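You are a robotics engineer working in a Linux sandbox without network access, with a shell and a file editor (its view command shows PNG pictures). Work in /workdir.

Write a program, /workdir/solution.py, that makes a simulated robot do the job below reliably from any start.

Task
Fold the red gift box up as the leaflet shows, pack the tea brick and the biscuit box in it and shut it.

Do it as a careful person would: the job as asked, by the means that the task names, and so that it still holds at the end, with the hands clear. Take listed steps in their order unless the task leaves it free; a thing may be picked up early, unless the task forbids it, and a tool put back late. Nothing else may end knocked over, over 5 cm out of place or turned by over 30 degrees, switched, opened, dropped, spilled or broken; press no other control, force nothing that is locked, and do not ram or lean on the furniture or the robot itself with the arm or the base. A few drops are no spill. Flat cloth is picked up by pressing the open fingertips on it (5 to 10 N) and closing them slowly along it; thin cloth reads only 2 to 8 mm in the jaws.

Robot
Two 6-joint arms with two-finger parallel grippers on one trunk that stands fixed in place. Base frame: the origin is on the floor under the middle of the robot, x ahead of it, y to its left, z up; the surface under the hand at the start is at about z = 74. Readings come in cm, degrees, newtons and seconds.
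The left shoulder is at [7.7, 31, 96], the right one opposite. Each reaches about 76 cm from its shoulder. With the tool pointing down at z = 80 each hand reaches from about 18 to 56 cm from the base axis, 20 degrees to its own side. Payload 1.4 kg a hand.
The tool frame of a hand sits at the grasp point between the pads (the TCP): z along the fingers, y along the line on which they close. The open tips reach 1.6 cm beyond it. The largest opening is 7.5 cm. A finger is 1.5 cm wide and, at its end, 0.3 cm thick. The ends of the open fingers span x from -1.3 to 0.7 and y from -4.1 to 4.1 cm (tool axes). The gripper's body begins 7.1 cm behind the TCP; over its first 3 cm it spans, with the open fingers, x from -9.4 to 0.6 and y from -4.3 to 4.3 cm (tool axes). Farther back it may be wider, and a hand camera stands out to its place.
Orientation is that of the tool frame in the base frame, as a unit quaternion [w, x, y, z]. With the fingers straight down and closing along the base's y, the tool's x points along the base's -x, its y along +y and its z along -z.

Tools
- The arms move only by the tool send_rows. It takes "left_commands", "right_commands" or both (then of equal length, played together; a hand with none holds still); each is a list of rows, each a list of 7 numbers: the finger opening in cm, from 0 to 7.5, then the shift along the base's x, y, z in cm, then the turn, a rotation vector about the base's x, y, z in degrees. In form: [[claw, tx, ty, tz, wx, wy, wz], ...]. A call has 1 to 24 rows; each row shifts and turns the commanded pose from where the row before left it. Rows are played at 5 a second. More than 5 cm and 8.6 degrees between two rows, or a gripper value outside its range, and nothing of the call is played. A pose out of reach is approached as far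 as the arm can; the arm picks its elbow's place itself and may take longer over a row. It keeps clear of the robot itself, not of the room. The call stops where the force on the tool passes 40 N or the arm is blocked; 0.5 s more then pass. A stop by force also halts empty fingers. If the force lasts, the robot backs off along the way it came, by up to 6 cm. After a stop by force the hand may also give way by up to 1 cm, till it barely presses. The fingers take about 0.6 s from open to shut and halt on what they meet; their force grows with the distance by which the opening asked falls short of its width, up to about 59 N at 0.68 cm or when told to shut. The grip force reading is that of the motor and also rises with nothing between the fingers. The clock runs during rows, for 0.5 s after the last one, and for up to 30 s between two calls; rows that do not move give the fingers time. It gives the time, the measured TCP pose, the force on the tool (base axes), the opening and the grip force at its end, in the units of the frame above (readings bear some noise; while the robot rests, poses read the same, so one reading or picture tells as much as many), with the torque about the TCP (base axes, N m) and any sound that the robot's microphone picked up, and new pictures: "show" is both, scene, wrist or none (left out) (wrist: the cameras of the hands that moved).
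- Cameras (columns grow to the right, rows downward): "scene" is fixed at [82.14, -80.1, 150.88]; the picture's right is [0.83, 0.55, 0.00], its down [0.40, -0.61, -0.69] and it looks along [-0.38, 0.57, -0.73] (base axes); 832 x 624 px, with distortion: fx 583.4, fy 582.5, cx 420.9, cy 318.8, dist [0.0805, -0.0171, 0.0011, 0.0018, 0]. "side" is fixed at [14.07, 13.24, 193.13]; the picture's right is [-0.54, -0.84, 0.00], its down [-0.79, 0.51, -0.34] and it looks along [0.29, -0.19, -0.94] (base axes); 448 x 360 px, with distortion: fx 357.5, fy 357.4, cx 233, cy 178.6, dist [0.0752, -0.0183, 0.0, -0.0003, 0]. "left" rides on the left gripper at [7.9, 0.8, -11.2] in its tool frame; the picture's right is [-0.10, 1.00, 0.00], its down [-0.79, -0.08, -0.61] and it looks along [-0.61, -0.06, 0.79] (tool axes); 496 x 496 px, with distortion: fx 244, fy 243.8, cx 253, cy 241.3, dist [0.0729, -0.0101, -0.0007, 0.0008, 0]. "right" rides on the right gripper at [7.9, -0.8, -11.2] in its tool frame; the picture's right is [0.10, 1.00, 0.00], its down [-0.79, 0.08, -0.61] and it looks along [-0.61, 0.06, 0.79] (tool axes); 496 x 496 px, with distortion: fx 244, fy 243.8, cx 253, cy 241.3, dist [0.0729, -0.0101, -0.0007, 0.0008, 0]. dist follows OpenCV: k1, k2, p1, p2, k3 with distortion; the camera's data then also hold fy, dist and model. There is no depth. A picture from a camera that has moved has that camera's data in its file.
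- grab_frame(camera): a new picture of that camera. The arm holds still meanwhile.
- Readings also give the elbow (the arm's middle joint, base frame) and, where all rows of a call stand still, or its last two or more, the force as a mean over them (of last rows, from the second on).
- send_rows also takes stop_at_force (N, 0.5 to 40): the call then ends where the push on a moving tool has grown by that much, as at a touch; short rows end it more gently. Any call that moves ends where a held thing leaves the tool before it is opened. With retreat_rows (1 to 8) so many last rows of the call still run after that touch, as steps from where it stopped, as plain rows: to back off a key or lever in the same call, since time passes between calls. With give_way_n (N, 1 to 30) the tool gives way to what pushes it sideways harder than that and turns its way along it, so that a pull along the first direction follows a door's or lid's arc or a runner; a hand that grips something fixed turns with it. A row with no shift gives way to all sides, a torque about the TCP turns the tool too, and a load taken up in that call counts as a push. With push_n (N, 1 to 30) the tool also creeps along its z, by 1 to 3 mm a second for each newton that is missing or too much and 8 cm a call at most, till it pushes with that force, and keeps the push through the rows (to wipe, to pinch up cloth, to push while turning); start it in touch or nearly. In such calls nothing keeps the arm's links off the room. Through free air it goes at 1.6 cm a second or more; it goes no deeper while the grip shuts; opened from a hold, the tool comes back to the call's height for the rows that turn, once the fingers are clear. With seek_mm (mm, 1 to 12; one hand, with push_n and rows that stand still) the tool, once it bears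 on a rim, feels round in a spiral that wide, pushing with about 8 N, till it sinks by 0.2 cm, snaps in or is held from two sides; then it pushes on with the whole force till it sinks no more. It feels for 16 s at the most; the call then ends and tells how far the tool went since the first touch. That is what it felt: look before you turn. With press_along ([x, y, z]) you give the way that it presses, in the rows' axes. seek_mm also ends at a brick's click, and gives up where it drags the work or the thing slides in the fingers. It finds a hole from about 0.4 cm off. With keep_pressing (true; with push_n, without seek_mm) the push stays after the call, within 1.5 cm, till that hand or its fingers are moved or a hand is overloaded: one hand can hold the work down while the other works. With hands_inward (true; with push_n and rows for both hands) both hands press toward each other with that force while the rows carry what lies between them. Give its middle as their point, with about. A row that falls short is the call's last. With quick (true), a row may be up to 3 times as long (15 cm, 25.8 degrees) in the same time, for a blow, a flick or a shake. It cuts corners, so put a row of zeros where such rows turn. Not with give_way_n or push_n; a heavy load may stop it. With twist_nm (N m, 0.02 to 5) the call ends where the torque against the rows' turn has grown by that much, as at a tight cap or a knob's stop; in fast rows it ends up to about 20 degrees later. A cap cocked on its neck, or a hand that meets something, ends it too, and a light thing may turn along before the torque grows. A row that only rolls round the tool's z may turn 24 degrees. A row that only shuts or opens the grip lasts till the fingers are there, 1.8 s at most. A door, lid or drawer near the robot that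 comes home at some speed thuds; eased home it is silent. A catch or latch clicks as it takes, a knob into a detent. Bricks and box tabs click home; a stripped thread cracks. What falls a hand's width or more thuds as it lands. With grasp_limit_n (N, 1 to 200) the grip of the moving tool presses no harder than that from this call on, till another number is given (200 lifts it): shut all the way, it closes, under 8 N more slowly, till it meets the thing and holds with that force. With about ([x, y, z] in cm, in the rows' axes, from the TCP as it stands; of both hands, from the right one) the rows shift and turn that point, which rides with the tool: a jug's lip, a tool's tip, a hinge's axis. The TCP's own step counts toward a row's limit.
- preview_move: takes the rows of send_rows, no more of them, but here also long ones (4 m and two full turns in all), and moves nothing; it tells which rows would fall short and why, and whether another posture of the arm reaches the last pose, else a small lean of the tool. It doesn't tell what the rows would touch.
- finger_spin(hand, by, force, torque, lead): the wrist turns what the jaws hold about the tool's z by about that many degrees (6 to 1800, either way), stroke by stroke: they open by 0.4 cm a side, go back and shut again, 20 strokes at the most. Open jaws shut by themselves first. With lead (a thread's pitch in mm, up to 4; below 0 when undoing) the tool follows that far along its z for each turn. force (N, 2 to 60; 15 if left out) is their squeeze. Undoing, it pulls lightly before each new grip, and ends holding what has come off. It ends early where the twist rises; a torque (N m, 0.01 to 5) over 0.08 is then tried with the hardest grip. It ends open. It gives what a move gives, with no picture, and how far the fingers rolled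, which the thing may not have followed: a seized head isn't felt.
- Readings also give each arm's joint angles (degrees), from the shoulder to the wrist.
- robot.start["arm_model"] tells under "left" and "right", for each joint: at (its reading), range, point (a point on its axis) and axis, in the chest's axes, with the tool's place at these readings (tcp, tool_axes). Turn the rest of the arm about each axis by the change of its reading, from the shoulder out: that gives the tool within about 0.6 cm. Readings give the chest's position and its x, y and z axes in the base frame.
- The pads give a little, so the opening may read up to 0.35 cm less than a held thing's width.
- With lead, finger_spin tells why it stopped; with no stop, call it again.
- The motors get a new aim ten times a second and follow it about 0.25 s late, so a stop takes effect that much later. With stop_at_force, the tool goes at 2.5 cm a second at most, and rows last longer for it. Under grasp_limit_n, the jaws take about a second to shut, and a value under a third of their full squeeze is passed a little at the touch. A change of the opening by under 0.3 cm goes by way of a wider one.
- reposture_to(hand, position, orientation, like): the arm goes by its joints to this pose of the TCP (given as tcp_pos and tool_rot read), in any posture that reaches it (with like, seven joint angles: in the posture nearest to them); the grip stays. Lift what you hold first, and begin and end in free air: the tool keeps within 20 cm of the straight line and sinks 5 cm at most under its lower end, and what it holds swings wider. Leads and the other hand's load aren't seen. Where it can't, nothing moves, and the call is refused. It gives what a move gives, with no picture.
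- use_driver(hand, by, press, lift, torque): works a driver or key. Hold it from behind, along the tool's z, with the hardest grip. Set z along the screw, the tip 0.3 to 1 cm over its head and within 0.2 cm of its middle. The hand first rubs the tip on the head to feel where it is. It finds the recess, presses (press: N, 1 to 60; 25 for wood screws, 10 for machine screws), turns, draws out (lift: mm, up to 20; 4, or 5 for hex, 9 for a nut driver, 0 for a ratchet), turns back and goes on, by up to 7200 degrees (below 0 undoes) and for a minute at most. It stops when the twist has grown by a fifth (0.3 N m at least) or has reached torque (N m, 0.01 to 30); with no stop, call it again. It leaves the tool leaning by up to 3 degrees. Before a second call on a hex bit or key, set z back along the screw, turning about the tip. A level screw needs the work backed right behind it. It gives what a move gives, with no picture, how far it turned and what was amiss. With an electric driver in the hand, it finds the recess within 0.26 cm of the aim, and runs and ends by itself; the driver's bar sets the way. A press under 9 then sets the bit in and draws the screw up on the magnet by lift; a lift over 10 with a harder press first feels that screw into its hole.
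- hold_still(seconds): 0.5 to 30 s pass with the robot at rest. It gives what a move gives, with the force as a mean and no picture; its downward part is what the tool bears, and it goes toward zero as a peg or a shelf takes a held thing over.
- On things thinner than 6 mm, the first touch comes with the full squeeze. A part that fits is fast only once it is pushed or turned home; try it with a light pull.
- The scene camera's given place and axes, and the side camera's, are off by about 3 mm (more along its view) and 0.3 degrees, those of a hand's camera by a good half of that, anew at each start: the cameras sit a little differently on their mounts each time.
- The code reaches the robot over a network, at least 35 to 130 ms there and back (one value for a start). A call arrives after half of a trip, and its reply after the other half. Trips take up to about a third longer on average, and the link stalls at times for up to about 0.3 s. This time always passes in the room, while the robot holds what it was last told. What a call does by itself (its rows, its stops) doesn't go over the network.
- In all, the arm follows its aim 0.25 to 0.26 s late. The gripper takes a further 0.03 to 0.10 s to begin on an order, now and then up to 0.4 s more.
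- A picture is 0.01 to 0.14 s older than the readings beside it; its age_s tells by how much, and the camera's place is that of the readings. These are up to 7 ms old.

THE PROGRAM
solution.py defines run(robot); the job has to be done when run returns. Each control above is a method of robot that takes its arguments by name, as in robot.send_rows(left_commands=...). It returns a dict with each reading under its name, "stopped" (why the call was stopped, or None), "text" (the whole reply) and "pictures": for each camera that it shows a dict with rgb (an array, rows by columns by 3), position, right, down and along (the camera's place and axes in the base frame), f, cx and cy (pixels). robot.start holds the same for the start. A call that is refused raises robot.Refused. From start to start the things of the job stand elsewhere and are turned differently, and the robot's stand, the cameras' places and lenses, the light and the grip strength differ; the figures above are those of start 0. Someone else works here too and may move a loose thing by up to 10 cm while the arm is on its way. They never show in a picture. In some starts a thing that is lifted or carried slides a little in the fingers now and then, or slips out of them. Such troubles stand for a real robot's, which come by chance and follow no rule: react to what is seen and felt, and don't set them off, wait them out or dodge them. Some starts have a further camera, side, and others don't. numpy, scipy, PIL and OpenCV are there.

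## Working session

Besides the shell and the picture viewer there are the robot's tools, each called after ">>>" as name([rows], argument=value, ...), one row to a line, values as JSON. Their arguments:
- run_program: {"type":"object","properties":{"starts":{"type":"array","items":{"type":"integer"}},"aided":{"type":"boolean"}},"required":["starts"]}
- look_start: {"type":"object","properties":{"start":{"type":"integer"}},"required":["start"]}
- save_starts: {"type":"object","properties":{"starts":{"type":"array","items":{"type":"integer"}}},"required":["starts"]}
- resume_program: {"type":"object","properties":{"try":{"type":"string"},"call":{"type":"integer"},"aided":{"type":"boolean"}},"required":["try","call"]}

Start 0 reads:
time_s: 0.0
left_tcp_pos: [35.21, 49.09, 95.17]
left_tool_rot: [0.002, -0.003, 1.0, 0.008]
left_ft_force: [0.7, -0.6, 0.9]
left_torque: [0.01, 0.0, -0.01]
left_finger_gap: 7.53
left_grip_force: 0.1
left_joint angles: [-29.3, 25.1, 0.0, 80.2, 74.1, 90.7, -29.0]
left_elbow: [17.71, 36.64, 119.81]
right_tcp_pos: [23.81, -48.3, 100.43]
right_tool_rot: [-0.001, 0.003, 1.0, -0.005]
right_ft_force: [0.2, 0.2, -0.5]
right_torque: [-0.01, -0.01, 0.0]
right_finger_gap: 7.47
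right_grip_force: 0.1
right_joint angles: [-39.2, 3.3, 0.0, 95.7, 80.7, 90.5, -39.0]
right_elbow: [8.55, -32.03, 122.5]
chest position: [-0.01, -0.0, 95.99]
chest axes: [[1.0, 0.0, 0.0], [0.0, 1.0, 0.0], [0.0, 0.0, 1.0]]
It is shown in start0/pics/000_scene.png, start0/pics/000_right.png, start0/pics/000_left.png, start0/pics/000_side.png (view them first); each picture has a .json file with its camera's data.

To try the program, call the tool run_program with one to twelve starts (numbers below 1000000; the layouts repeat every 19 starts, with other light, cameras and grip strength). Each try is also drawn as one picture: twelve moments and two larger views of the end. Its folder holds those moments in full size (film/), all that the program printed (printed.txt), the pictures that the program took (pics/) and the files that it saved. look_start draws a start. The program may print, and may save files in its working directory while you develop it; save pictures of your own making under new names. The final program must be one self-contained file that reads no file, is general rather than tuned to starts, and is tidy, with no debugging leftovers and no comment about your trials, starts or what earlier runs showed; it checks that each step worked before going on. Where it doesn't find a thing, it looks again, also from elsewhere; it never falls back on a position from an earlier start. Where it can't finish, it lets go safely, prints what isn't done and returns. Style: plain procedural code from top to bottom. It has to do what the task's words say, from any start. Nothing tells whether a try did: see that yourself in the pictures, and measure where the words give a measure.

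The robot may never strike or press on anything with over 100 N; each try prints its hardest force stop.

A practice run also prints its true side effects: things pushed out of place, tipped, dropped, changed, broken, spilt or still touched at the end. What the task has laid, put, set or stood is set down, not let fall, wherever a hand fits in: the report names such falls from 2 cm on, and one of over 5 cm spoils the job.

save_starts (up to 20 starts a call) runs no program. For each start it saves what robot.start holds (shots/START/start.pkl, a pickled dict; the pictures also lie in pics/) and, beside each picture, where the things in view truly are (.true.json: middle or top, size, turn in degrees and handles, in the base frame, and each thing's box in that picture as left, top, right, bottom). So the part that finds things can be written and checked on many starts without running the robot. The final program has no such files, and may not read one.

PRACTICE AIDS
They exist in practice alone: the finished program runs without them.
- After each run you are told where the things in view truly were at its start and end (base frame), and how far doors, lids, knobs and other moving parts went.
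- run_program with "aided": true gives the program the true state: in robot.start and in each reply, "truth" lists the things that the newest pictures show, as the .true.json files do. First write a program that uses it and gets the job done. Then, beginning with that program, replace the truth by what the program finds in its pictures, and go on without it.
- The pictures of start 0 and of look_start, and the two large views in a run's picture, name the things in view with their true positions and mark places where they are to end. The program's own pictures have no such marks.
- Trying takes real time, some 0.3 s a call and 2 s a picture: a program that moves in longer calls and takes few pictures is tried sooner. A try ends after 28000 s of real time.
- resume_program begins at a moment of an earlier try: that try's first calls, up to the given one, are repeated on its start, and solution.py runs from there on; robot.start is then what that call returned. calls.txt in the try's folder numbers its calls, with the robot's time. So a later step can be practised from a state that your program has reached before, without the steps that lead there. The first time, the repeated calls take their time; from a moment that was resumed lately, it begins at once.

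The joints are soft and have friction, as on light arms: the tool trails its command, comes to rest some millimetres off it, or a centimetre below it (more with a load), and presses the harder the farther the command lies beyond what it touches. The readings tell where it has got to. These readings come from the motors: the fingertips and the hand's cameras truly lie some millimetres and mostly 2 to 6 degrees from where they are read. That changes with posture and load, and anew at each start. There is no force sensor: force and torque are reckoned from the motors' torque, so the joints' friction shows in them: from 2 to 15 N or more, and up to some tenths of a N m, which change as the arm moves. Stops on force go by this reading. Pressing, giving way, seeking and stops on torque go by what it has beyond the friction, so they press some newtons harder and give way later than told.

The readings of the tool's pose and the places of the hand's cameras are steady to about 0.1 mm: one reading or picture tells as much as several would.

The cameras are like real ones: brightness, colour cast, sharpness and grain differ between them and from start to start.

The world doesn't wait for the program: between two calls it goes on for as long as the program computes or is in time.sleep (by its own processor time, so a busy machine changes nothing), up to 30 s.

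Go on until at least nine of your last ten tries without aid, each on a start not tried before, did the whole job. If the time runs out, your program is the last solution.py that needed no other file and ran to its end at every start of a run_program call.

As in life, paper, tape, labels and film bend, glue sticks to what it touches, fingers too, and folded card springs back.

```bash
cd /workdir; ls -laR . | head -50; cat start0/pics/*.json; nproc; free -g; python3 -c "import numpy, scipy, cv2, PIL; print(numpy.__version__, scipy.__version__, cv2.__version__, PIL.__version__)"
```

```text
.:
total 16
drwxr-xr-x  4 agent agent 4096 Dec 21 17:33 .
drwxr-xr-x 22 root  root  4096 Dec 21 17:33 ..
drwxr-xr-x  2 agent agent 4096 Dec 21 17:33 pics
drwxr-xr-x  3 agent agent 4096 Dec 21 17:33 start0

./pics:
total 8
drwxr-xr-x 2 agent agent 4096 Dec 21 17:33 .
drwxr-xr-x 4 agent agent 4096 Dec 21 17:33 ..

./start0:
total 12
drwxr-xr-x 3 agent agent 4096 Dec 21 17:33 .
drwxr-xr-x 4 agent agent 4096 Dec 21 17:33 ..
drwxr-xr-x 2 agent agent 4096 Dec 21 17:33 pics

./start0/pics:
total 1348
drwxr-xr-x 2 agent agent   4096 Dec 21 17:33 .
drwxr-xr-x 3 agent agent   4096 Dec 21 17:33 ..
-rw-r--r-- 1 agent agent    273 Jan  1  1970 000_left.json
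-rw-r--r-- 1 agent agent 257744 Jan  1  1970 000_left.png
-rw-r--r-- 1 agent agent    276 Jan  1  1970 000_right.json
-rw-r--r-- 1 agent agent 263808 Jan  1  1970 000_right.png
-rw-r--r-- 1 agent agent    272 Jan  1  1970 000_scene.json
-rw-r--r-- 1 agent agent 614291 Jan  1  1970 000_scene.png
-rw-r--r-- 1 agent agent    273 Jan  1  1970 000_side.json
-rw-r--r-- 1 agent agent 216989 Jan  1  1970 000_side.png
{"position": [27.37, 49.66, 106.37], "right": [0.0897, 0.9959, 0.0149], "down": [0.7858, -0.08, 0.6133], "along": [0.612, -0.0433, -0.7897], "f": 244.0, "cx": 253.0, "cy": 241.3, "fy": 243.8, "dist": [0.0729, -0.0101, -0.0007, 0.0008, 0], "model": "radial", "age_s": 0.034}{"position": [15.88, -48.91, 111.6], "right": [-0.0943, 0.9954, -0.0104], "down": [0.7879, 0.0811, 0.6104], "along": [0.6085, 0.0493, -0.7921], "f": 244.0, "cx": 253.0, "cy": 241.3, "fy": 243.8, "dist": [0.0729, -0.0101, -0.0007, 0.0008, 0], "model": "radial", "age_s": 0.027}{"position": [82.14, -80.1, 150.88], "right": [0.835, 0.5503, 0.0], "down": [0.3993, -0.6058, -0.6882], "along": [-0.3787, 0.5746, -0.7256], "f": 583.4, "cx": 420.9, "cy": 318.8, "fy": 582.5, "dist": [0.0805, -0.0171, 0.0011, 0.0018, 0], "model": "radial", "age_s": 0.038}{"position": [14.07, 13.24, 193.13], "right": [-0.5398, -0.8418, 0.0], "down": [-0.7901, 0.5067, -0.3448], "along": [0.2903, -0.1862, -0.9387], "f": 357.5, "cx": 233.0, "cy": 178.6, "fy": 357.4, "dist": [0.0752, -0.0183, 0.0, -0.0003, 0], "model": "radial", "age_s": 0.037}2
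               total        used        free      shared  buff/cache   available
Mem:               3           0           3           0           0           3
Swap:              0           0           0
2.3.5 1.16.1 4.12.0 12.3.0
```

View /workdir/start0/pics/000_scene.png

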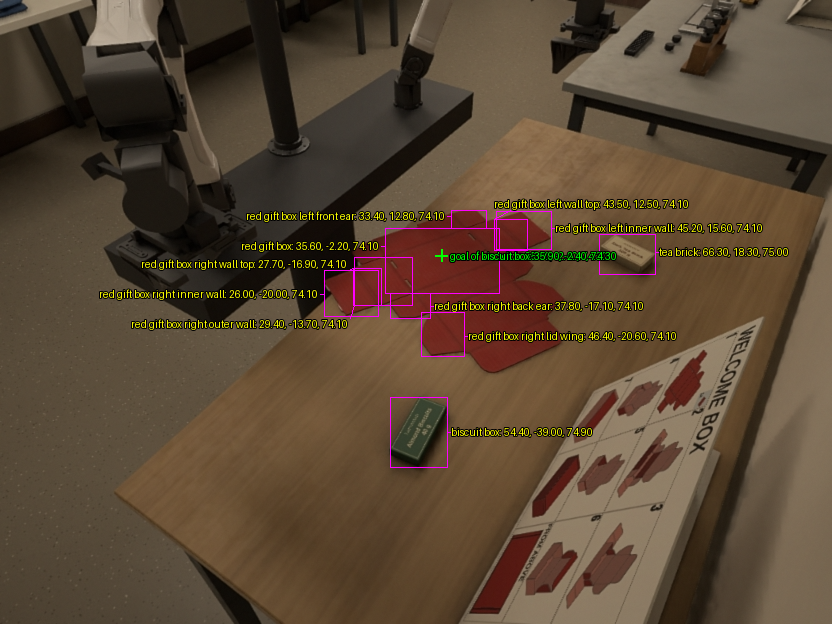

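View /workdir/start0/pics/000_right.png

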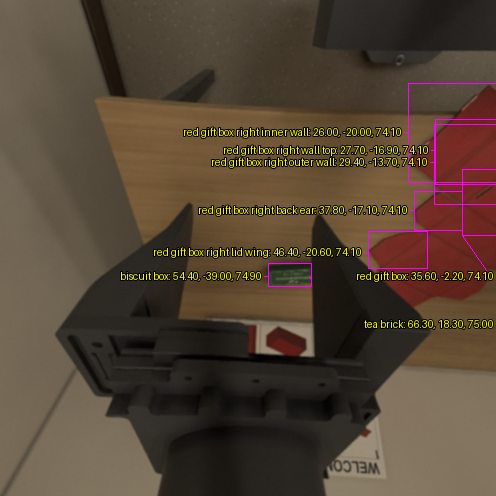

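View /workdir/start0/pics/000_left.png

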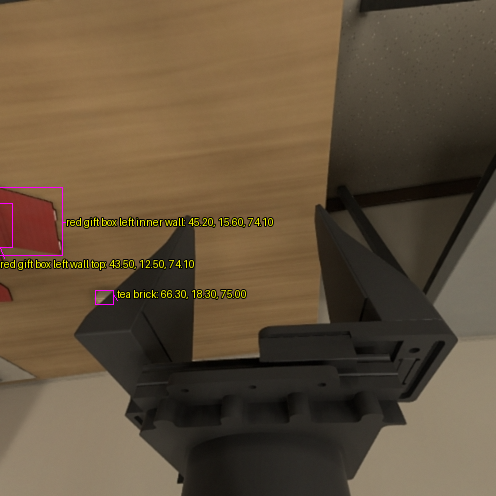

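View /workdir/start0/pics/000_side.png

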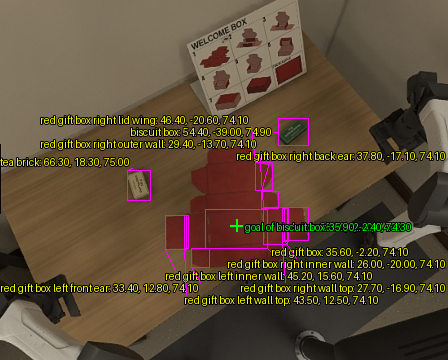

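>>> save_starts(starts=[0,1,2,3,4,5,6,7,8,9,10,11,12,13,14,15,16,17,18])

```text
shots/0: start.pkl, pics/000_scene.true.json, pics/000_right.true.json, pics/000_left.true.json, pics/000_side.true.json
shots/1: start.pkl, pics/000_scene.true.json, pics/000_right.true.json, pics/000_left.true.json, pics/000_side.true.json
shots/2: start.pkl, pics/000_scene.true.json, pics/000_right.true.json, pics/000_left.true.json, pics/000_side.true.json
shots/3: start.pkl, pics/000_scene.true.json, pics/000_right.true.json, pics/000_left.true.json, pics/000_side.true.json
shots/4: start.pkl, pics/000_scene.true.json, pics/000_right.true.json, pics/000_left.true.json, pics/000_side.true.json
shots/5: start.pkl, pics/000_scene.true.json, pics/000_right.true.json, pics/000_left.true.json, pics/000_side.true.json
shots/6: start.pkl, pics/000_scene.true.json, pics/000_right.true.json, pics/000_left.true.json, pics/000_side.true.json
shots/7: start.pkl, pics/000_scene.true.json, pics/000_right.true.json, pics/000_left.true.json, pics/000_side.true.json
shots/8: start.pkl, pics/000_scene.true.json, pics/000_right.true.json, pics/000_left.true.json, pics/000_side.true.json
shots/9: start.pkl, pics/000_scene.true.json, pics/000_right.true.json, pics/000_left.true.json, pics/000_side.true.json
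shots/10: start.pkl, pics/000_scene.true.json, pics/000_right.true.json, pics/000_left.true.json, pics/000_side.true.json
shots/11: start.pkl, pics/000_scene.true.json, pics/000_right.true.json, pics/000_left.true.json, pics/000_side.true.json
shots/12: start.pkl, pics/000_scene.true.json, pics/000_right.true.json, pics/000_left.true.json, pics/000_side.true.json
shots/13: start.pkl, pics/000_scene.true.json, pics/000_right.true.json, pics/000_left.true.json, pics/000_side.true.json
shots/14: start.pkl, pics/000_scene.true.json, pics/000_right.true.json, pics/000_left.true.json, pics/000_side.true.json
shots/15: start.pkl, pics/000_scene.true.json, pics/000_right.true.json, pics/000_left.true.json, pics/000_side.true.json
shots/16: start.pkl, pics/000_scene.true.json, pics/000_right.true.json, pics/000_left.true.json, pics/000_side.true.json
shots/17: start.pkl, pics/000_scene.true.json, pics/000_right.true.json, pics/000_left.true.json, pics/000_side.true.json
shots/18: start.pkl, pics/000_scene.true.json, pics/000_right.true.json, pics/000_left.true.json, pics/000_side.true.json
```

```bash
cd /workdir; ls -R shots/0; cat shots/0/pics/000_scene.true.json; echo; cat shots/0/pics/000_side.true.json; echo; python3 -c "
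import pickle
d=pickle.load(open('shots/0/start.pkl','rb'))
for k,v in d.items():
    if k=='pictures':
        for c,p in v.items():
            print(c,{a:(b if a!='rgb' else b.shape) for a,b in p.items()})
    else: print(k,':',v)
"
```

```text
shots/0:
pics
start.pkl

shots/0/pics:
000_left.json
000_left.png
000_left.true.json
000_right.json
000_right.png
000_right.true.json
000_scene.json
000_scene.png
000_scene.true.json
000_side.json
000_side.png
000_side.true.json
{"time_s": 0.0, "things": [{"name": "red gift box", "centre": [35.6, -2.2, 74.1], "size": [19.6, 11.8, 0.3], "yaw": -118.0, "tilt": 0, "foot_top_z": [74.0, 74.3], "box": [385, 228, 499, 293]}, {"name": "tea brick", "centre": [66.3, 18.3, 75.0], "size": [9.0, 5.2, 2.0], "yaw": -11.0, "tilt": 0, "foot_top_z": [74.0, 76.0], "box": [599, 234, 655, 274]}, {"name": "red gift box inside", "top": [35.9, -2.4, 74.3], "size": [15.2, 9.1], "yaw": -118.0}, {"name": "biscuit box", "centre": [54.4, -39.0, 74.9], "size": [10.5, 4.8, 1.9], "yaw": 98.0, "tilt": 0, "foot_top_z": [74.0, 75.9], "box": [390, 397, 447, 467]}, {"name": "red gift box right inner wall", "centre": [26.0, -20.0, 74.1], "handles": [[24.9, -22.1, 74.1]], "moves": "turns", "axis": [-0.88, 0.47, 0.0], "pivot": [27.6, -17.2, 74.1], "now": 0.0, "shut_open": [90.0, 0.0], "box": [324, 270, 378, 316]}, {"name": "red gift box left inner wall", "centre": [45.2, 15.6, 74.1], "handles": [[46.3, 17.8, 74.1]], "moves": "turns", "axis": [0.88, -0.47, 0.0], "pivot": [43.6, 12.8, 74.1], "now": 0.0, "shut_open": [90.0, 0.0], "box": [496, 211, 551, 249]}, {"name": "red gift box right wall top", "centre": [27.7, -16.9, 74.1], "moves": "turns", "axis": [-0.88, 0.47, 0.0], "pivot": [27.9, -16.6, 74.1], "now": 0.0, "shut_open": [90.0, 0.0], "box": [353, 268, 381, 305]},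 {"name": "red gift box left front ear", "centre": [33.4, 12.8, 74.1], "handles": [[34.7, 14.4, 74.1]], "moves": "turns", "axis": [0.88, -0.47, 0.0], "pivot": [32.0, 10.6, 74.1], "now": -0.0, "shut_open": [90.0, 0.0], "box": [451, 210, 486, 228]}, {"name": "red gift box right back ear", "centre": [37.8, -17.1, 74.1], "handles": [[36.5, -18.7, 74.1]], "moves": "turns", "axis": [-0.88, 0.47, 0.0], "pivot": [39.2, -14.9, 74.1], "now": 0.0, "shut_open": [90.0, 0.0], "box": [390, 293, 430, 318]}, {"name": "red gift box left wall top", "centre": [43.5, 12.5, 74.1], "moves": "turns", "axis": [0.88, -0.47, 0.0], "pivot": [43.3, 12.2, 74.1], "now": 0.0, "shut_open": [90.0, 0.0], "box": [494, 219, 527, 250]}, {"name": "red gift box right outer wall", "centre": [29.4, -13.7, 74.1], "moves": "turns", "axis": [-0.88, 0.47, 0.0], "pivot": [30.9, -10.8, 74.1], "now": -0.0, "shut_open": [90.0, 0.0], "box": [354, 257, 412, 305]}, {"name": "red gift box right lid wing", "centre": [46.4, -20.6, 74.1], "handles": [[46.3, -23.2, 74.1]], "moves": "turns", "axis": [-0.88, 0.47, 0.0], "pivot": [47.3, -18.3, 74.1], "now": 0.0, "shut_open": [90.0, 0.0], "box": [421, 312, 464, 356]}]}
{"time_s": 0.0, "things": [{"name": "red gift box", "centre": [35.6, -2.2, 74.1], "size": [19.6, 11.8, 0.3], "yaw": -118.0, "tilt": 0, "foot_top_z": [74.0, 74.3], "box": [205, 209, 267, 248]}, {"name": "tea brick", "centre": [66.3, 18.3, 75.0], "size": [9.0, 5.2, 2.0], "yaw": -11.0, "tilt": 0, "foot_top_z": [74.0, 76.0], "box": [127, 170, 150, 200]}, {"name": "red gift box inside", "top": [35.9, -2.4, 74.3], "size": [15.2, 9.1], "yaw": -118.0}, {"name": "biscuit box", "centre": [54.4, -39.0, 74.9], "size": [10.5, 4.8, 1.9], "yaw": 98.0, "tilt": 0, "foot_top_z": [74.0, 75.9], "box": [278, 118, 308, 145]}, {"name": "red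 gift box right inner wall", "centre": [26.0, -20.0, 74.1], "handles": [[24.9, -22.1, 74.1]], "moves": "turns", "axis": [-0.88, 0.47, 0.0], "pivot": [27.6, -17.2, 74.1], "now": 0.0, "shut_open": [90.0, 0.0], "box": [284, 207, 308, 240]}, {"name": "red gift box left inner wall", "centre": [45.2, 15.6, 74.1], "handles": [[46.3, 17.8, 74.1]], "moves": "turns", "axis": [0.88, -0.47, 0.0], "pivot": [43.6, 12.8, 74.1], "now": 0.0, "shut_open": [90.0, 0.0], "box": [165, 215, 186, 249]}, {"name": "red gift box right wall top", "centre": [27.7, -16.9, 74.1], "moves": "turns", "axis": [-0.88, 0.47, 0.0], "pivot": [27.9, -16.6, 74.1], "now": 0.0, "shut_open": [90.0, 0.0], "box": [282, 208, 288, 241]}, {"name": "red gift box left front ear", "centre": [33.4, 12.8, 74.1], "handles": [[34.7, 14.4, 74.1]], "moves": "turns", "axis": [0.88, -0.47, 0.0], "pivot": [32.0, 10.6, 74.1], "now": -0.0, "shut_open": [90.0, 0.0], "box": [191, 248, 209, 267]}, {"name": "red gift box right back ear", "centre": [37.8, -17.1, 74.1], "handles": [[36.5, -18.7, 74.1]], "moves": "turns", "axis": [-0.88, 0.47, 0.0], "pivot": [39.2, -14.9, 74.1], "now": 0.0, "shut_open": [90.0, 0.0], "box": [261, 191, 278, 208]}, {"name": "red gift box left wall top", "centre": [43.5, 12.5, 74.1], "moves": "turns", "axis": [0.88, -0.47, 0.0], "pivot": [43.3, 12.2, 74.1], "now": 0.0, "shut_open": [90.0, 0.0], "box": [184, 215, 188, 248]}, {"name": "red gift box right outer wall", "centre": [29.4, -13.7, 74.1], "moves": "turns", "axis": [-0.88, 0.47, 0.0], "pivot": [30.9, -10.8, 74.1], "now": -0.0, "shut_open": [90.0, 0.0], "box": [263, 207, 287, 244]}, {"name": "red gift box right lid wing", "centre": [46.4, -20.6, 74.1], "handles": [[46.3, -23.2, 74.1]], "moves": "turns", "axis": [-0.88, 0.47, 0.0], "pivot": [47.3, -18.3, 74.1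], "now": 0.0, "shut_open": [90.0, 0.0], "box": [255, 162, 272, 190]}]}
stopped : None
text : time_s: 0.0
left_tcp_pos: [35.21, 49.09, 95.17]
left_tool_rot: [0.002, -0.003, 1.0, 0.008]
left_ft_force: [0.7, -0.6, 0.9]
left_torque: [0.01, 0.0, -0.01]
left_finger_gap: 7.53
left_grip_force: 0.1
left_joint angles: [-29.3, 25.1, 0.0, 80.2, 74.1, 90.7, -29.0]
left_elbow: [17.71, 36.64, 119.81]
right_tcp_pos: [23.81, -48.3, 100.43]
right_tool_rot: [-0.001, 0.003, 1.0, -0.005]
right_ft_force: [0.2, 0.2, -0.5]
right_torque: [-0.01, -0.01, 0.0]
right_finger_gap: 7.47
right_grip_force: 0.1
right_joint angles: [-39.2, 3.3, 0.0, 95.7, 80.7, 90.5, -39.0]
right_elbow: [8.55, -32.03, 122.5]
chest position: [-0.01, -0.0, 95.99]
chest axes: [[1.0, 0.0, 0.0], [0.0, 1.0, 0.0], [0.0, 0.0, 1.0]]
time_s : 0.0
left_tcp_pos : [35.21, 49.09, 95.17]
left_tool_rot : [0.002, -0.003, 1.0, 0.008]
left_ft_force : [0.7, -0.6, 0.9]
left_torque : [0.01, 0.0, -0.01]
left_finger_gap : 7.53
left_grip_force : 0.1
left_joint angles : [-29.3, 25.1, 0.0, 80.2, 74.1, 90.7, -29.0]
left_elbow : [17.71, 36.64, 119.81]
right_tcp_pos : [23.81, -48.3, 100.43]
right_tool_rot : [-0.001, 0.003, 1.0, -0.005]
right_ft_force : [0.2, 0.2, -0.5]
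right_torque : [-0.01, -0.01, 0.0]
right_finger_gap : 7.47
right_grip_force : 0.1
right_joint angles : [-39.2, 3.3, 0.0, 95.7, 80.7, 90.5, -39.0]
right_elbow : [8.55, -32.03, 122.5]
chest position : [-0.01, -0.0, 95.99]
chest axes : [[1.0, 0.0, 0.0], [0.0, 1.0, 0.0], [0.0, 0.0, 1.0]]
scene {'position': array([ 82.14, -80.1 , 150.88]), 'right': array([0.835 , 0.5503, 0.    ]), 'down': array([ 0.3993, -0.6058, -0.6882]), 'along': array([-0.3787,  0.5746, -0.7256]), 'f': 583.4, 'cx': 420.9, 'cy': 318.8, 'fy': 582.5, 'dist': array([ 0.0805, -0.0171,  0.0011,  0.0018,  0.    ]), 'model': 'radial', 'age_s': 0.038, 'rgb': (624, 832, 3)}
right {'position': array([ 15.88, -48.91, 111.6 ]), 'right': array([-0.0943,  0.9954, -0.0104]), 'down': array([0.7879, 0.0811, 0.6104]), 'along': array([ 0.6085,  0.0493, -0.7921]), 'f': 244.0, 'cx': 253.0, 'cy': 241.3, 'fy': 243.8, 'dist': array([ 0.0729, -0.0101, -0.0007,  0.0008,  0.    ]), 'model': 'radial', 'age_s': 0.027, 'rgb': (496, 496, 3)}
left {'position': array([ 27.37,  49.66, 106.37]), 'right': array([0.0897, 0.9959, 0.0149]), 'down': array([ 0.7858, -0.08  ,  0.6133]), 'along': array([ 0.612 , -0.0433, -0.7897]), 'f': 244.0, 'cx': 253.0, 'cy': 241.3, 'fy': 243.8, 'dist': array([ 0.0729, -0.0101, -0.0007,  0.0008,  0.    ]), 'model': 'radial', 'age_s': 0.034, 'rgb': (496, 496, 3)}
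side {'position': array([ 14.07,  13.24, 193.13]), 'right': array([-0.5398, -0.8418,  0.    ]), 'down': array([-0.7901,  0.5067, -0.3448]), 'along': array([ 0.2903, -0.1862, -0.9387]), 'f': 357.5, 'cx': 233.0, 'cy': 178.6, 'fy': 357.4, 'dist': array([ 0.0752, -0.0183,  0.    , -0.0003,  0.    ]), 'model': 'radial', 'age_s': 0.037, 'rgb': (360, 448, 3)}
arm_model : {'left': {'at': [-29.34, 25.11, 0.0, 80.2, 74.09, 90.7, -29.0], 'range': [[-148.0, 173.0], [-88.0, 118.0], [0.0, 0.0], [2.0, 175.0], [-88.0, 88.0], [2.0, 178.0], [-118.0, 118.0]], 'point': [[6.0, 30.0, -4.09], [7.74, 30.98, 0.0], [7.74, 30.98, 0.0], [17.51, 36.47, 23.9], [39.49, 48.82, 23.22], [43.0, 50.8, 15.86], [39.57, 48.92, 12.29]], 'axis': [[0.0, 0.0, -1.0], [-0.49, 0.8717, 0.0], [0.0, 0.0, 0.0], [-0.49, 0.8717, 0.0], [-0.49, 0.8717, 0.0], [0.8717, 0.49, 0.0104], [-0.0031, -0.0158, 0.9999]], 'slides': [False, False, False, False, False, False, False], 'tcp': [35.21, 49.1, -0.82], 'tool_axes': [[-1.0, -0.0061, -0.0032], [-0.0061, 0.9999, 0.0158], [0.0031, 0.0158, -0.9999]]}, 'right': {'at': [-39.23, 3.34, 0.0, 95.68, 80.68, 90.46, -38.96], 'range': [[-148.0, 173.0], [-88.0, 118.0], [0.0, 0.0], [2.0, 175.0], [-88.0, 88.0], [2.0, 178.0], [-118.0, 118.0]], 'point': [[6.0, -30.0, -4.09], [7.55, -31.26, 0.0], [7.55, -31.26, 0.0], [8.74, -32.24, 26.36], [28.21, -48.13, 28.44], [31.3, -50.66, 21.06], [28.24, -48.19, 17.51]], 'axis': [[0.0, 0.0, 1.0], [0.6324, 0.7746, 0.0], [0.0, 0.0, 0.0], [0.6324, 0.7746, 0.0], [0.6324, 0.7746, 0.0], [-0.7746, 0.6324, -0.0054], [-0.0009, -0.0097, -1.0]], 'slides': [False, False, False, False, False, False, False], 'tcp': [23.83, -48.3, 4.42], 'tool_axes': [[-1.0, 0.0047, 0.0009], [0.0047, 0.9999, -0.0097], [-0.0009, -0.0097, -1.0]]}}
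```

View /workdir/shots/0/pics/000_scene.png

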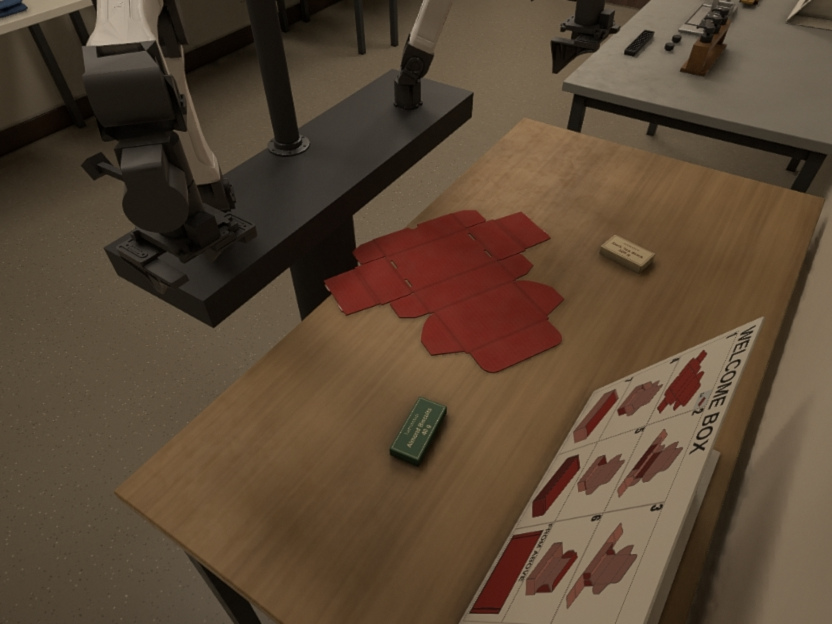

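```bash
cd /workdir; mkdir -p dev; cat > dev/common.py <<'EOF'
import pickle, json, numpy as np, cv2
def load(s):
    return pickle.load(open(f'/workdir/shots/{s}/start.pkl','rb'))
def truth(s):
    out={}
    import glob
    for f in glob.glob(f'/workdir/shots/{s}/pics/*.true.json'):
        for t in json.load(open(f))['things']:
            out[t['name']]=t
    return out
def project(cam,P):
    P=np.asarray(P,float)
    d=P-np.asarray(cam['position'])
    x=d@np.asarray(cam['right']); y=d@np.asarray(cam['down']); z=d@np.asarray(cam['along'])
    z=np.maximum(z,1e-3)
    x=x/z;y=y/z
    k1,k2,p1,p2,k3=cam.get('dist',[0]*5)
    r2=np.minimum(x*x+y*y,4)
    g=1+k1*r2+k2*r2*r2+k3*r2**3
    xd=x*g+2*p1*x*y+p2*(r2+2*x*x)
    yd=y*g+p1*(r2+2*y*y)+2*p2*x*y
    return np.stack([cam['f']*xd+cam['cx'],cam.get('fy',cam['f'])*yd+cam['cy']],-1)
def topdown(cam,z=74.2,x0=5,x1=90,y0=-65,y1=65,s=5):
    xs=np.arange(x1,x0,-1/s); ys=np.arange(y1,y0,-1/s)
    X,Y=np.meshgrid(xs,ys,indexing='ij')
    uv=project(cam,np.stack([X,Y,np.full_like(X,z)],-1)).astype(np.float32)
    return cv2.remap(cam['rgb'],uv[...,0],uv[...,1],cv2.INTER_CUBIC)
EOF
python3 - <<'EOF'
import sys; sys.path.insert(0,'dev')
from common import *
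ims=[]
for s in range(19):
    d=load(s); t=truth(s)
    im=topdown(d['scene'],s=3.5)
    cv2.putText(im,str(s),(5,25),0,0.9,(255,255,0),2)
    ims.append(im)
    b=t['red gift box']
    print(s,'side' in d,np.round(d['scene']['position']),d['scene']['rgb'].shape,round(d['scene']['f']),b['centre'],b['size'],b['yaw'],'|',[ (t[n]['centre'],t[n]['size'],t[n]['yaw']) for n in ('tea brick','biscuit box') if n in t], [n for n in t if not n.startswith('red gift') and n not in ('tea brick','biscuit box')])
ims.append(ims[0]*0)
M=np.vstack([np.hstack(ims[i*4:i*4+4]) for i in range(5)])
cv2.imwrite('dev/m.png',M[...,::-1])
EOF
```

```text
Traceback (most recent call last):
  File "<stdin>", line 6, in <module>
KeyError: 'scene'
```

View /workdir/dev/m.png

```text
The path /workdir/dev/m.png does not exist. Please provide a valid path.
```

```bash
cd /workdir; python3 - <<'EOF'
import sys; sys.path.insert(0,'dev')
from common import *
ims=[]
print(load(0).keys())
for s in range(19):
    d=load(s)['pictures']; t=truth(s)
    im=topdown(d['scene'],s=3.5)
    cv2.putText(im,str(s),(5,25),0,0.9,(255,255,0),2)
    ims.append(im)
    b=t['red gift box']
    print(s,'side' in d,np.round(d['scene']['position']),d['scene']['rgb'].shape,round(d['scene']['f']),b['centre'],b['size'],b['yaw'],'|',[ (t[n]['centre'],t[n]['size'],t[n]['yaw']) for n in ('tea brick','biscuit box') if n in t], [n for n in t if not n.startswith('red gift') and n not in ('tea brick','biscuit box')])
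ims.append(ims[0]*0)
M=np.vstack([np.hstack(ims[i*4:i*4+4]) for i in range(5)])
cv2.imwrite('dev/m.png',M[...,::-1])
EOF
```

```text
dict_keys(['stopped', 'text', 'time_s', 'left_tcp_pos', 'left_tool_rot', 'left_ft_force', 'left_torque', 'left_finger_gap', 'left_grip_force', 'left_joint angles', 'left_elbow', 'right_tcp_pos', 'right_tool_rot', 'right_ft_force', 'right_torque', 'right_finger_gap', 'right_grip_force', 'right_joint angles', 'right_elbow', 'chest position', 'chest axes', 'pictures', 'arm_model'])
0 True [ 82. -80. 151.] (624, 832, 3) 583 [35.6, -2.2, 74.1] [19.6, 11.8, 0.3] -118.0 | [([66.3, 18.3, 75.0], [9.0, 5.2, 2.0], -11.0), ([54.4, -39.0, 74.9], [10.5, 4.8, 1.9], 98.0)] []
1 True [ 15. -76. 154.] (624, 832, 3) 720 [42.6, 9.1, 74.1] [19.6, 11.8, 0.3] -63.0 | [([56.5, 37.4, 75.0], [9.0, 5.2, 2.0], 28.0), ([34.8, -24.4, 74.9], [10.5, 4.8, 1.9], 43.0)] []
2 True [ 53.  72. 156.] (624, 832, 3) 771 [28.6, -1.9, 74.1] [19.6, 11.8, 0.3] -98.0 | [([54.2, 25.2, 75.0], [9.0, 5.2, 2.0], 13.0), ([41.6, -28.9, 74.9], [10.5, 4.8, 1.9], -167.0)] []
3 True [  0.  34. 176.] (624, 832, 3) 838 [35.1, -14.7, 74.1] [19.6, 11.8, 0.3] -58.0 | [([51.1, 18.2, 75.0], [9.0, 5.2, 2.0], -71.0), ([43.1, -44.6, 74.9], [10.5, 4.8, 1.9], -135.0)] []
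4 True [ 41. -78. 163.] (624, 832, 3) 600 [38.5, -10.7, 74.1] [19.6, 11.8, 0.3] -92.0 | [([53.0, 26.4, 75.0], [9.0, 5.2, 2.0], 94.0), ([55.5, -35.3, 74.9], [10.5, 4.8, 1.9], 35.0)] []
5 True [ 11. -78. 151.] (624, 832, 3) 838 [37.8, -9.0, 74.1] [19.6, 11.8, 0.3] -119.0 | [([53.1, 30.5, 75.0], [9.0, 5.2, 2.0], 125.0), ([53.8, -42.8, 74.9], [10.5, 4.8, 1.9], -41.0)] []
6 True [ 12. -82. 146.] (624, 832, 3) 826 [40.3, -1.6, 74.1] [19.6, 11.8, 0.3] -56.0 | [([39.5, 30.7, 75.0], [9.0, 5.2, 2.0], 150.0), ([49.9, -39.5, 74.9], [10.5, 4.8, 1.9], 144.0)] []
7 True [ 15. -49. 166.] (624, 832, 3) 559 [34.2, 6.2, 74.1] [19.6, 11.8, 0.3] -68.0 | [([59.4, 36.2, 75.0], [9.0, 5.2, 2.0], 136.0), ([55.5, -12.6, 74.9], [10.5, 4.8, 1.9], 76.0)] []
8 True [ 26.  74. 152.] (624, 832, 3) 629 [43.5, 3.4, 74.1] [19.6, 11.8, 0.3] -102.0 | [([53.3, 38.9, 75.0], [9.0, 5.2, 2.0], 52.0), ([63.0, -24.3, 74.9], [10.5, 4.8, 1.9], -179.0)] []
9 True [ 58. -69. 160.] (624, 832, 3) 563 [32.7, 11.3, 74.1] [19.6, 11.8, 0.3] -129.0 | [([54.3, 36.8, 75.0], [9.0, 5.2, 2.0], 102.0), ([33.3, -18.0, 74.9], [10.5, 4.8, 1.9], -103.0)] []
10 True [ 14. -88. 150.] (624, 832, 3) 710 [30.7, 0.0, 74.1] [19.6, 11.8, 0.3] -64.0 | [([58.8, 24.4, 75.0], [9.0, 5.2, 2.0], -6.0), ([46.7, -33.5, 74.9], [10.5, 4.8, 1.9], 134.0)] []
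11 True [ 72.  56. 167.] (624, 832, 3) 699 [37.1, 5.5, 74.1] [19.6, 11.8, 0.3] -77.0 | [([39.8, 43.6, 75.0], [9.0, 5.2, 2.0], 19.0), ([48.0, -23.2, 74.9], [10.5, 4.8, 1.9], -136.0)] []
12 True [ 75.  59. 136.] (624, 832, 3) 668 [44.4, 0.3, 74.1] [19.6, 11.8, 0.3] -83.0 | [([68.8, 19.1, 75.0], [9.0, 5.2, 2.0], 165.0), ([52.6, -33.0, 74.9], [10.5, 4.8, 1.9], 148.0)] []
13 True [-34.  42. 155.] (624, 832, 3) 761 [36.5, 3.5, 74.1] [19.6, 11.8, 0.3] -63.0 | [([64.1, 23.3, 75.0], [9.0, 5.2, 2.0], 131.0), ([43.3, -32.0, 74.9], [10.5, 4.8, 1.9], 141.0)] []
14 True [ 64.  84. 145.] (624, 832, 3) 838 [40.0, 1.8, 74.1] [19.6, 11.8, 0.3] -97.0 | [([53.2, 23.1, 75.0], [9.0, 5.2, 2.0], -133.0), ([48.5, -25.9, 74.9], [10.5, 4.8, 1.9], 175.0)] []
15 True [ 54.  75. 149.] (624, 832, 3) 838 [35.0, -0.3, 74.1] [19.6, 11.8, 0.3] -92.0 | [([48.7, 19.1, 75.0], [9.0, 5.2, 2.0], -80.0), ([49.3, -28.4, 74.9], [10.5, 4.8, 1.9], -14.0)] ['leaflet']
16 True [-26. -62. 196.] (624, 832, 3) 838 [35.0, -1.1, 74.1] [19.6, 11.8, 0.3] -78.0 | [([60.4, 24.1, 75.0], [9.0, 5.2, 2.0], 52.0), ([55.7, -26.4, 74.9], [10.5, 4.8, 1.9], -47.0)] []
17 True [ -0. -48. 164.] (624, 832, 3) 653 [40.6, 3.0, 74.1] [19.6, 11.8, 0.3] -60.0 | [([52.3, 37.4, 75.0], [9.0, 5.2, 2.0], 82.0), ([48.9, -27.9, 74.9], [10.5, 4.8, 1.9], 1.0)] ['leaflet']
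18 True [ 84.  85. 184.] (624, 832, 3) 838 [39.9, -1.8, 74.1] [19.6, 11.8, 0.3] -92.0 | [([61.8, 20.9, 75.0], [9.0, 5.2, 2.0], 143.0), ([39.8, -35.1, 74.9], [10.5, 4.8, 1.9], -59.0)] []
```

View /workdir/dev/m.png

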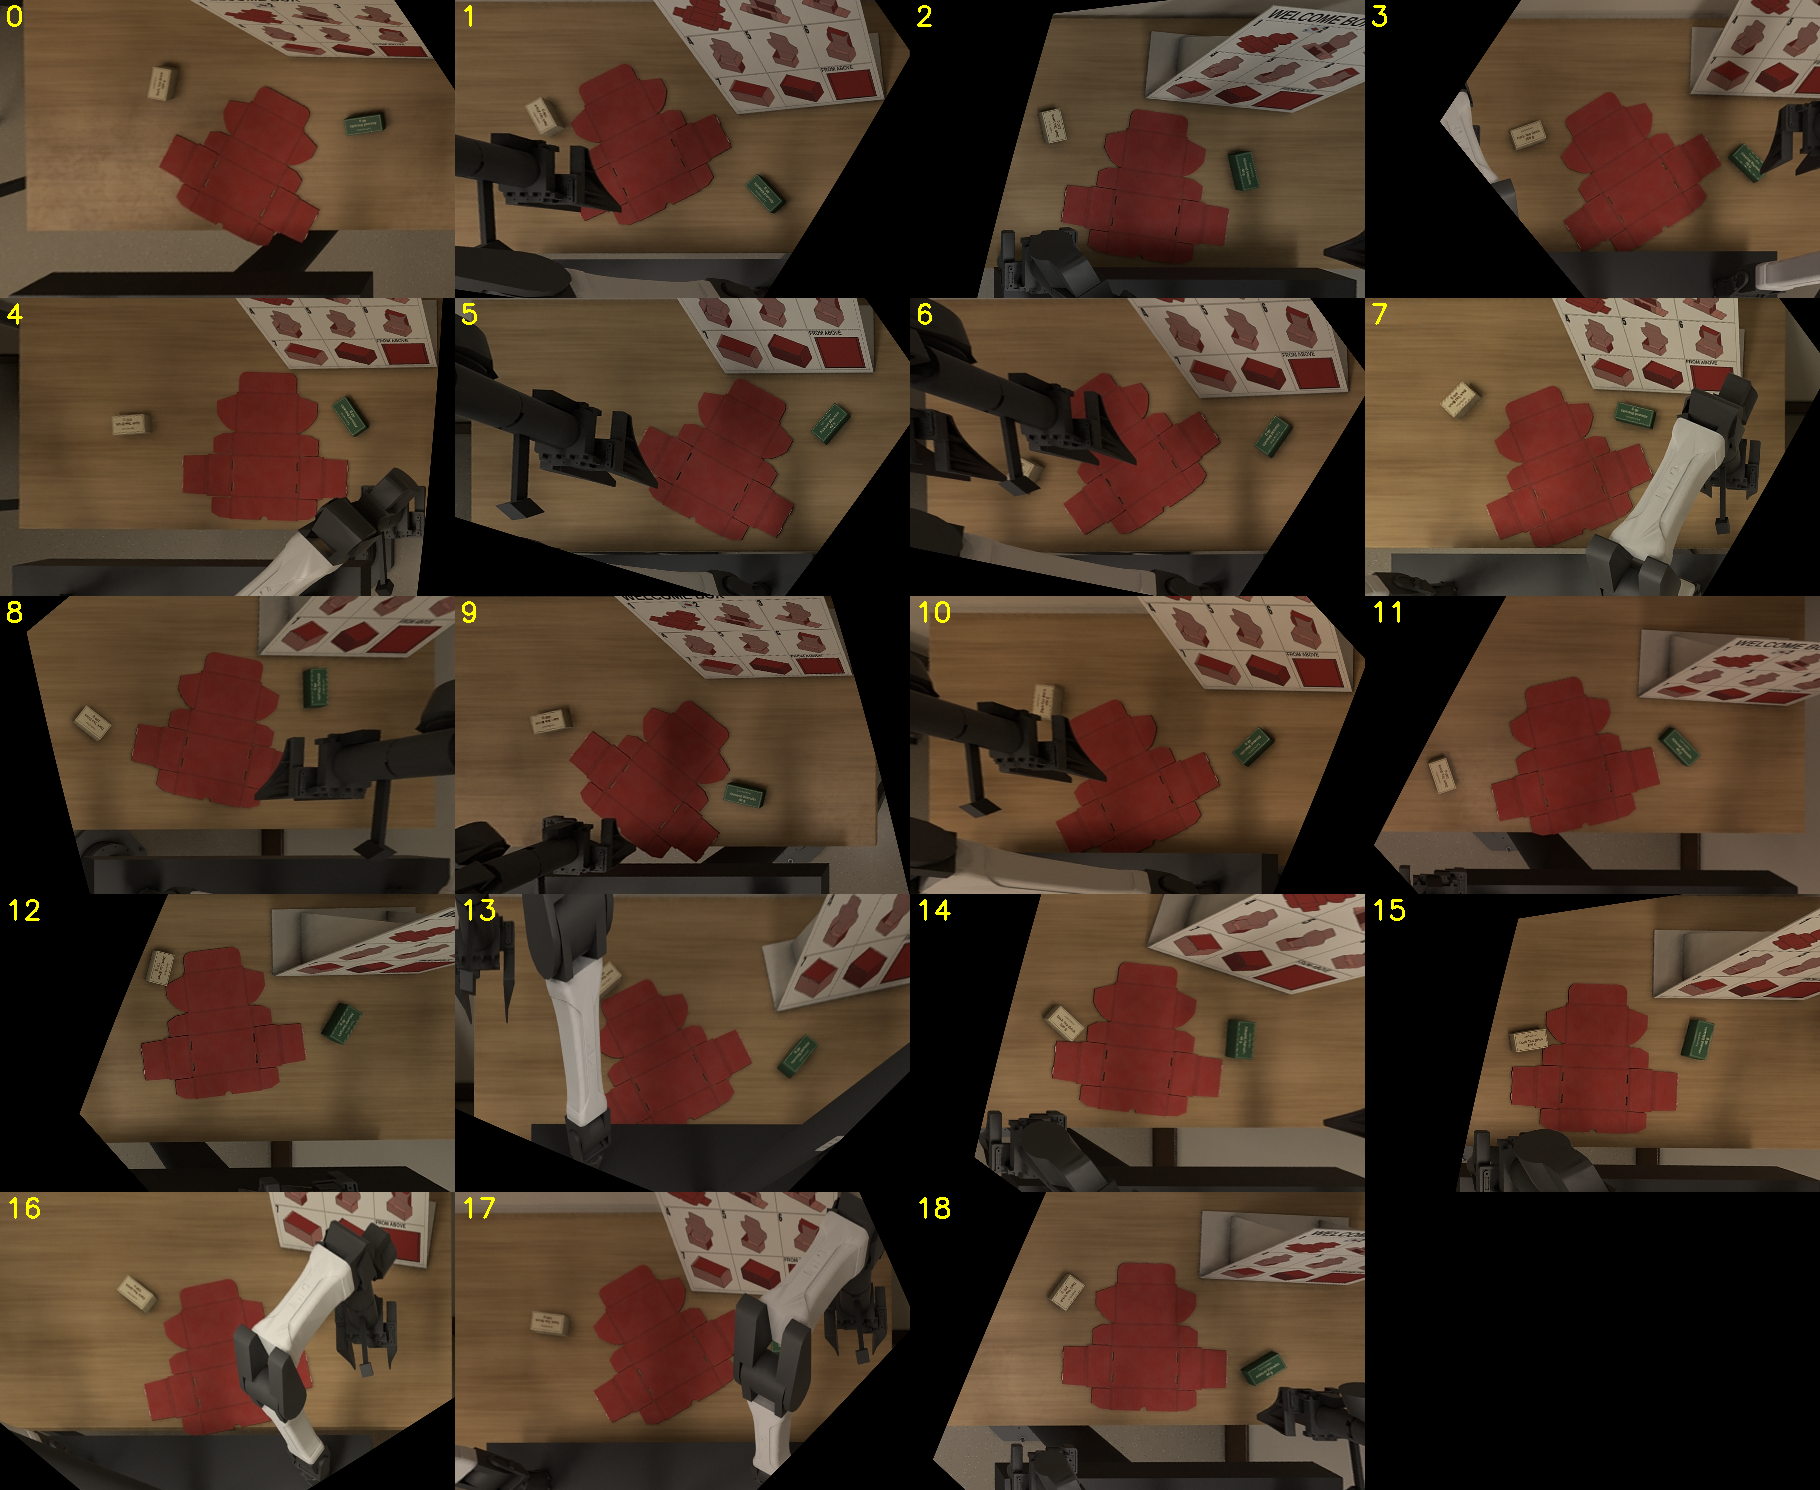

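```bash
cd /workdir; python3 - <<'EOF'
import sys; sys.path.insert(0,'dev')
from common import *
ims=[]
for s in (1,3,5,6,7,10,13,16,17):
    d=load(s)['pictures']
    im=d['scene']['rgb'].copy()
    cv2.putText(im,str(s),(5,25),0,0.9,(255,255,0),2)
    ims.append(cv2.resize(im,None,fx=0.75,fy=0.75,interpolation=cv2.INTER_AREA))
M=np.vstack([np.hstack(ims[i*3:i*3+3]) for i in range(3)])
cv2.imwrite('dev/m.png',M[...,::-1])
print(truth(15)['leaflet'],truth(17)['leaflet'])
names=set()
for s in range(19):
    names|=set(truth(s))
print(names)
EOF
```

```text
{'name': 'leaflet', 'centre': [70.5, -37.7, 87.3], 'size': [42.0, 19.3, 26.5], 'yaw': -90.0, 'tilt': 0, 'foot_top_z': [74.0, 100.5], 'box': [-4, 293, 48, 352]} {'name': 'leaflet', 'centre': [70.4, -24.1, 87.3], 'size': [42.0, 19.3, 26.5], 'yaw': -93.0, 'tilt': 0, 'foot_top_z': [74.0, 100.5], 'box': [-4, 314, 25, 341]}
{'red gift box left lid wing', 'red gift box left wall top', 'tea brick', 'red gift box left front ear', 'red gift box right front ear', 'red gift box right inner wall', 'leaflet', 'red gift box left inner wall', 'red gift box left back ear', 'red gift box right outer wall', 'red gift box front wall', 'red gift box tuck flap', 'red gift box', 'red gift box right back ear', 'red gift box right lid wing', 'red gift box left outer wall', 'red gift box inside', 'red gift box right wall top', 'red gift box back wall', 'red gift box lid', 'biscuit box'}
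```

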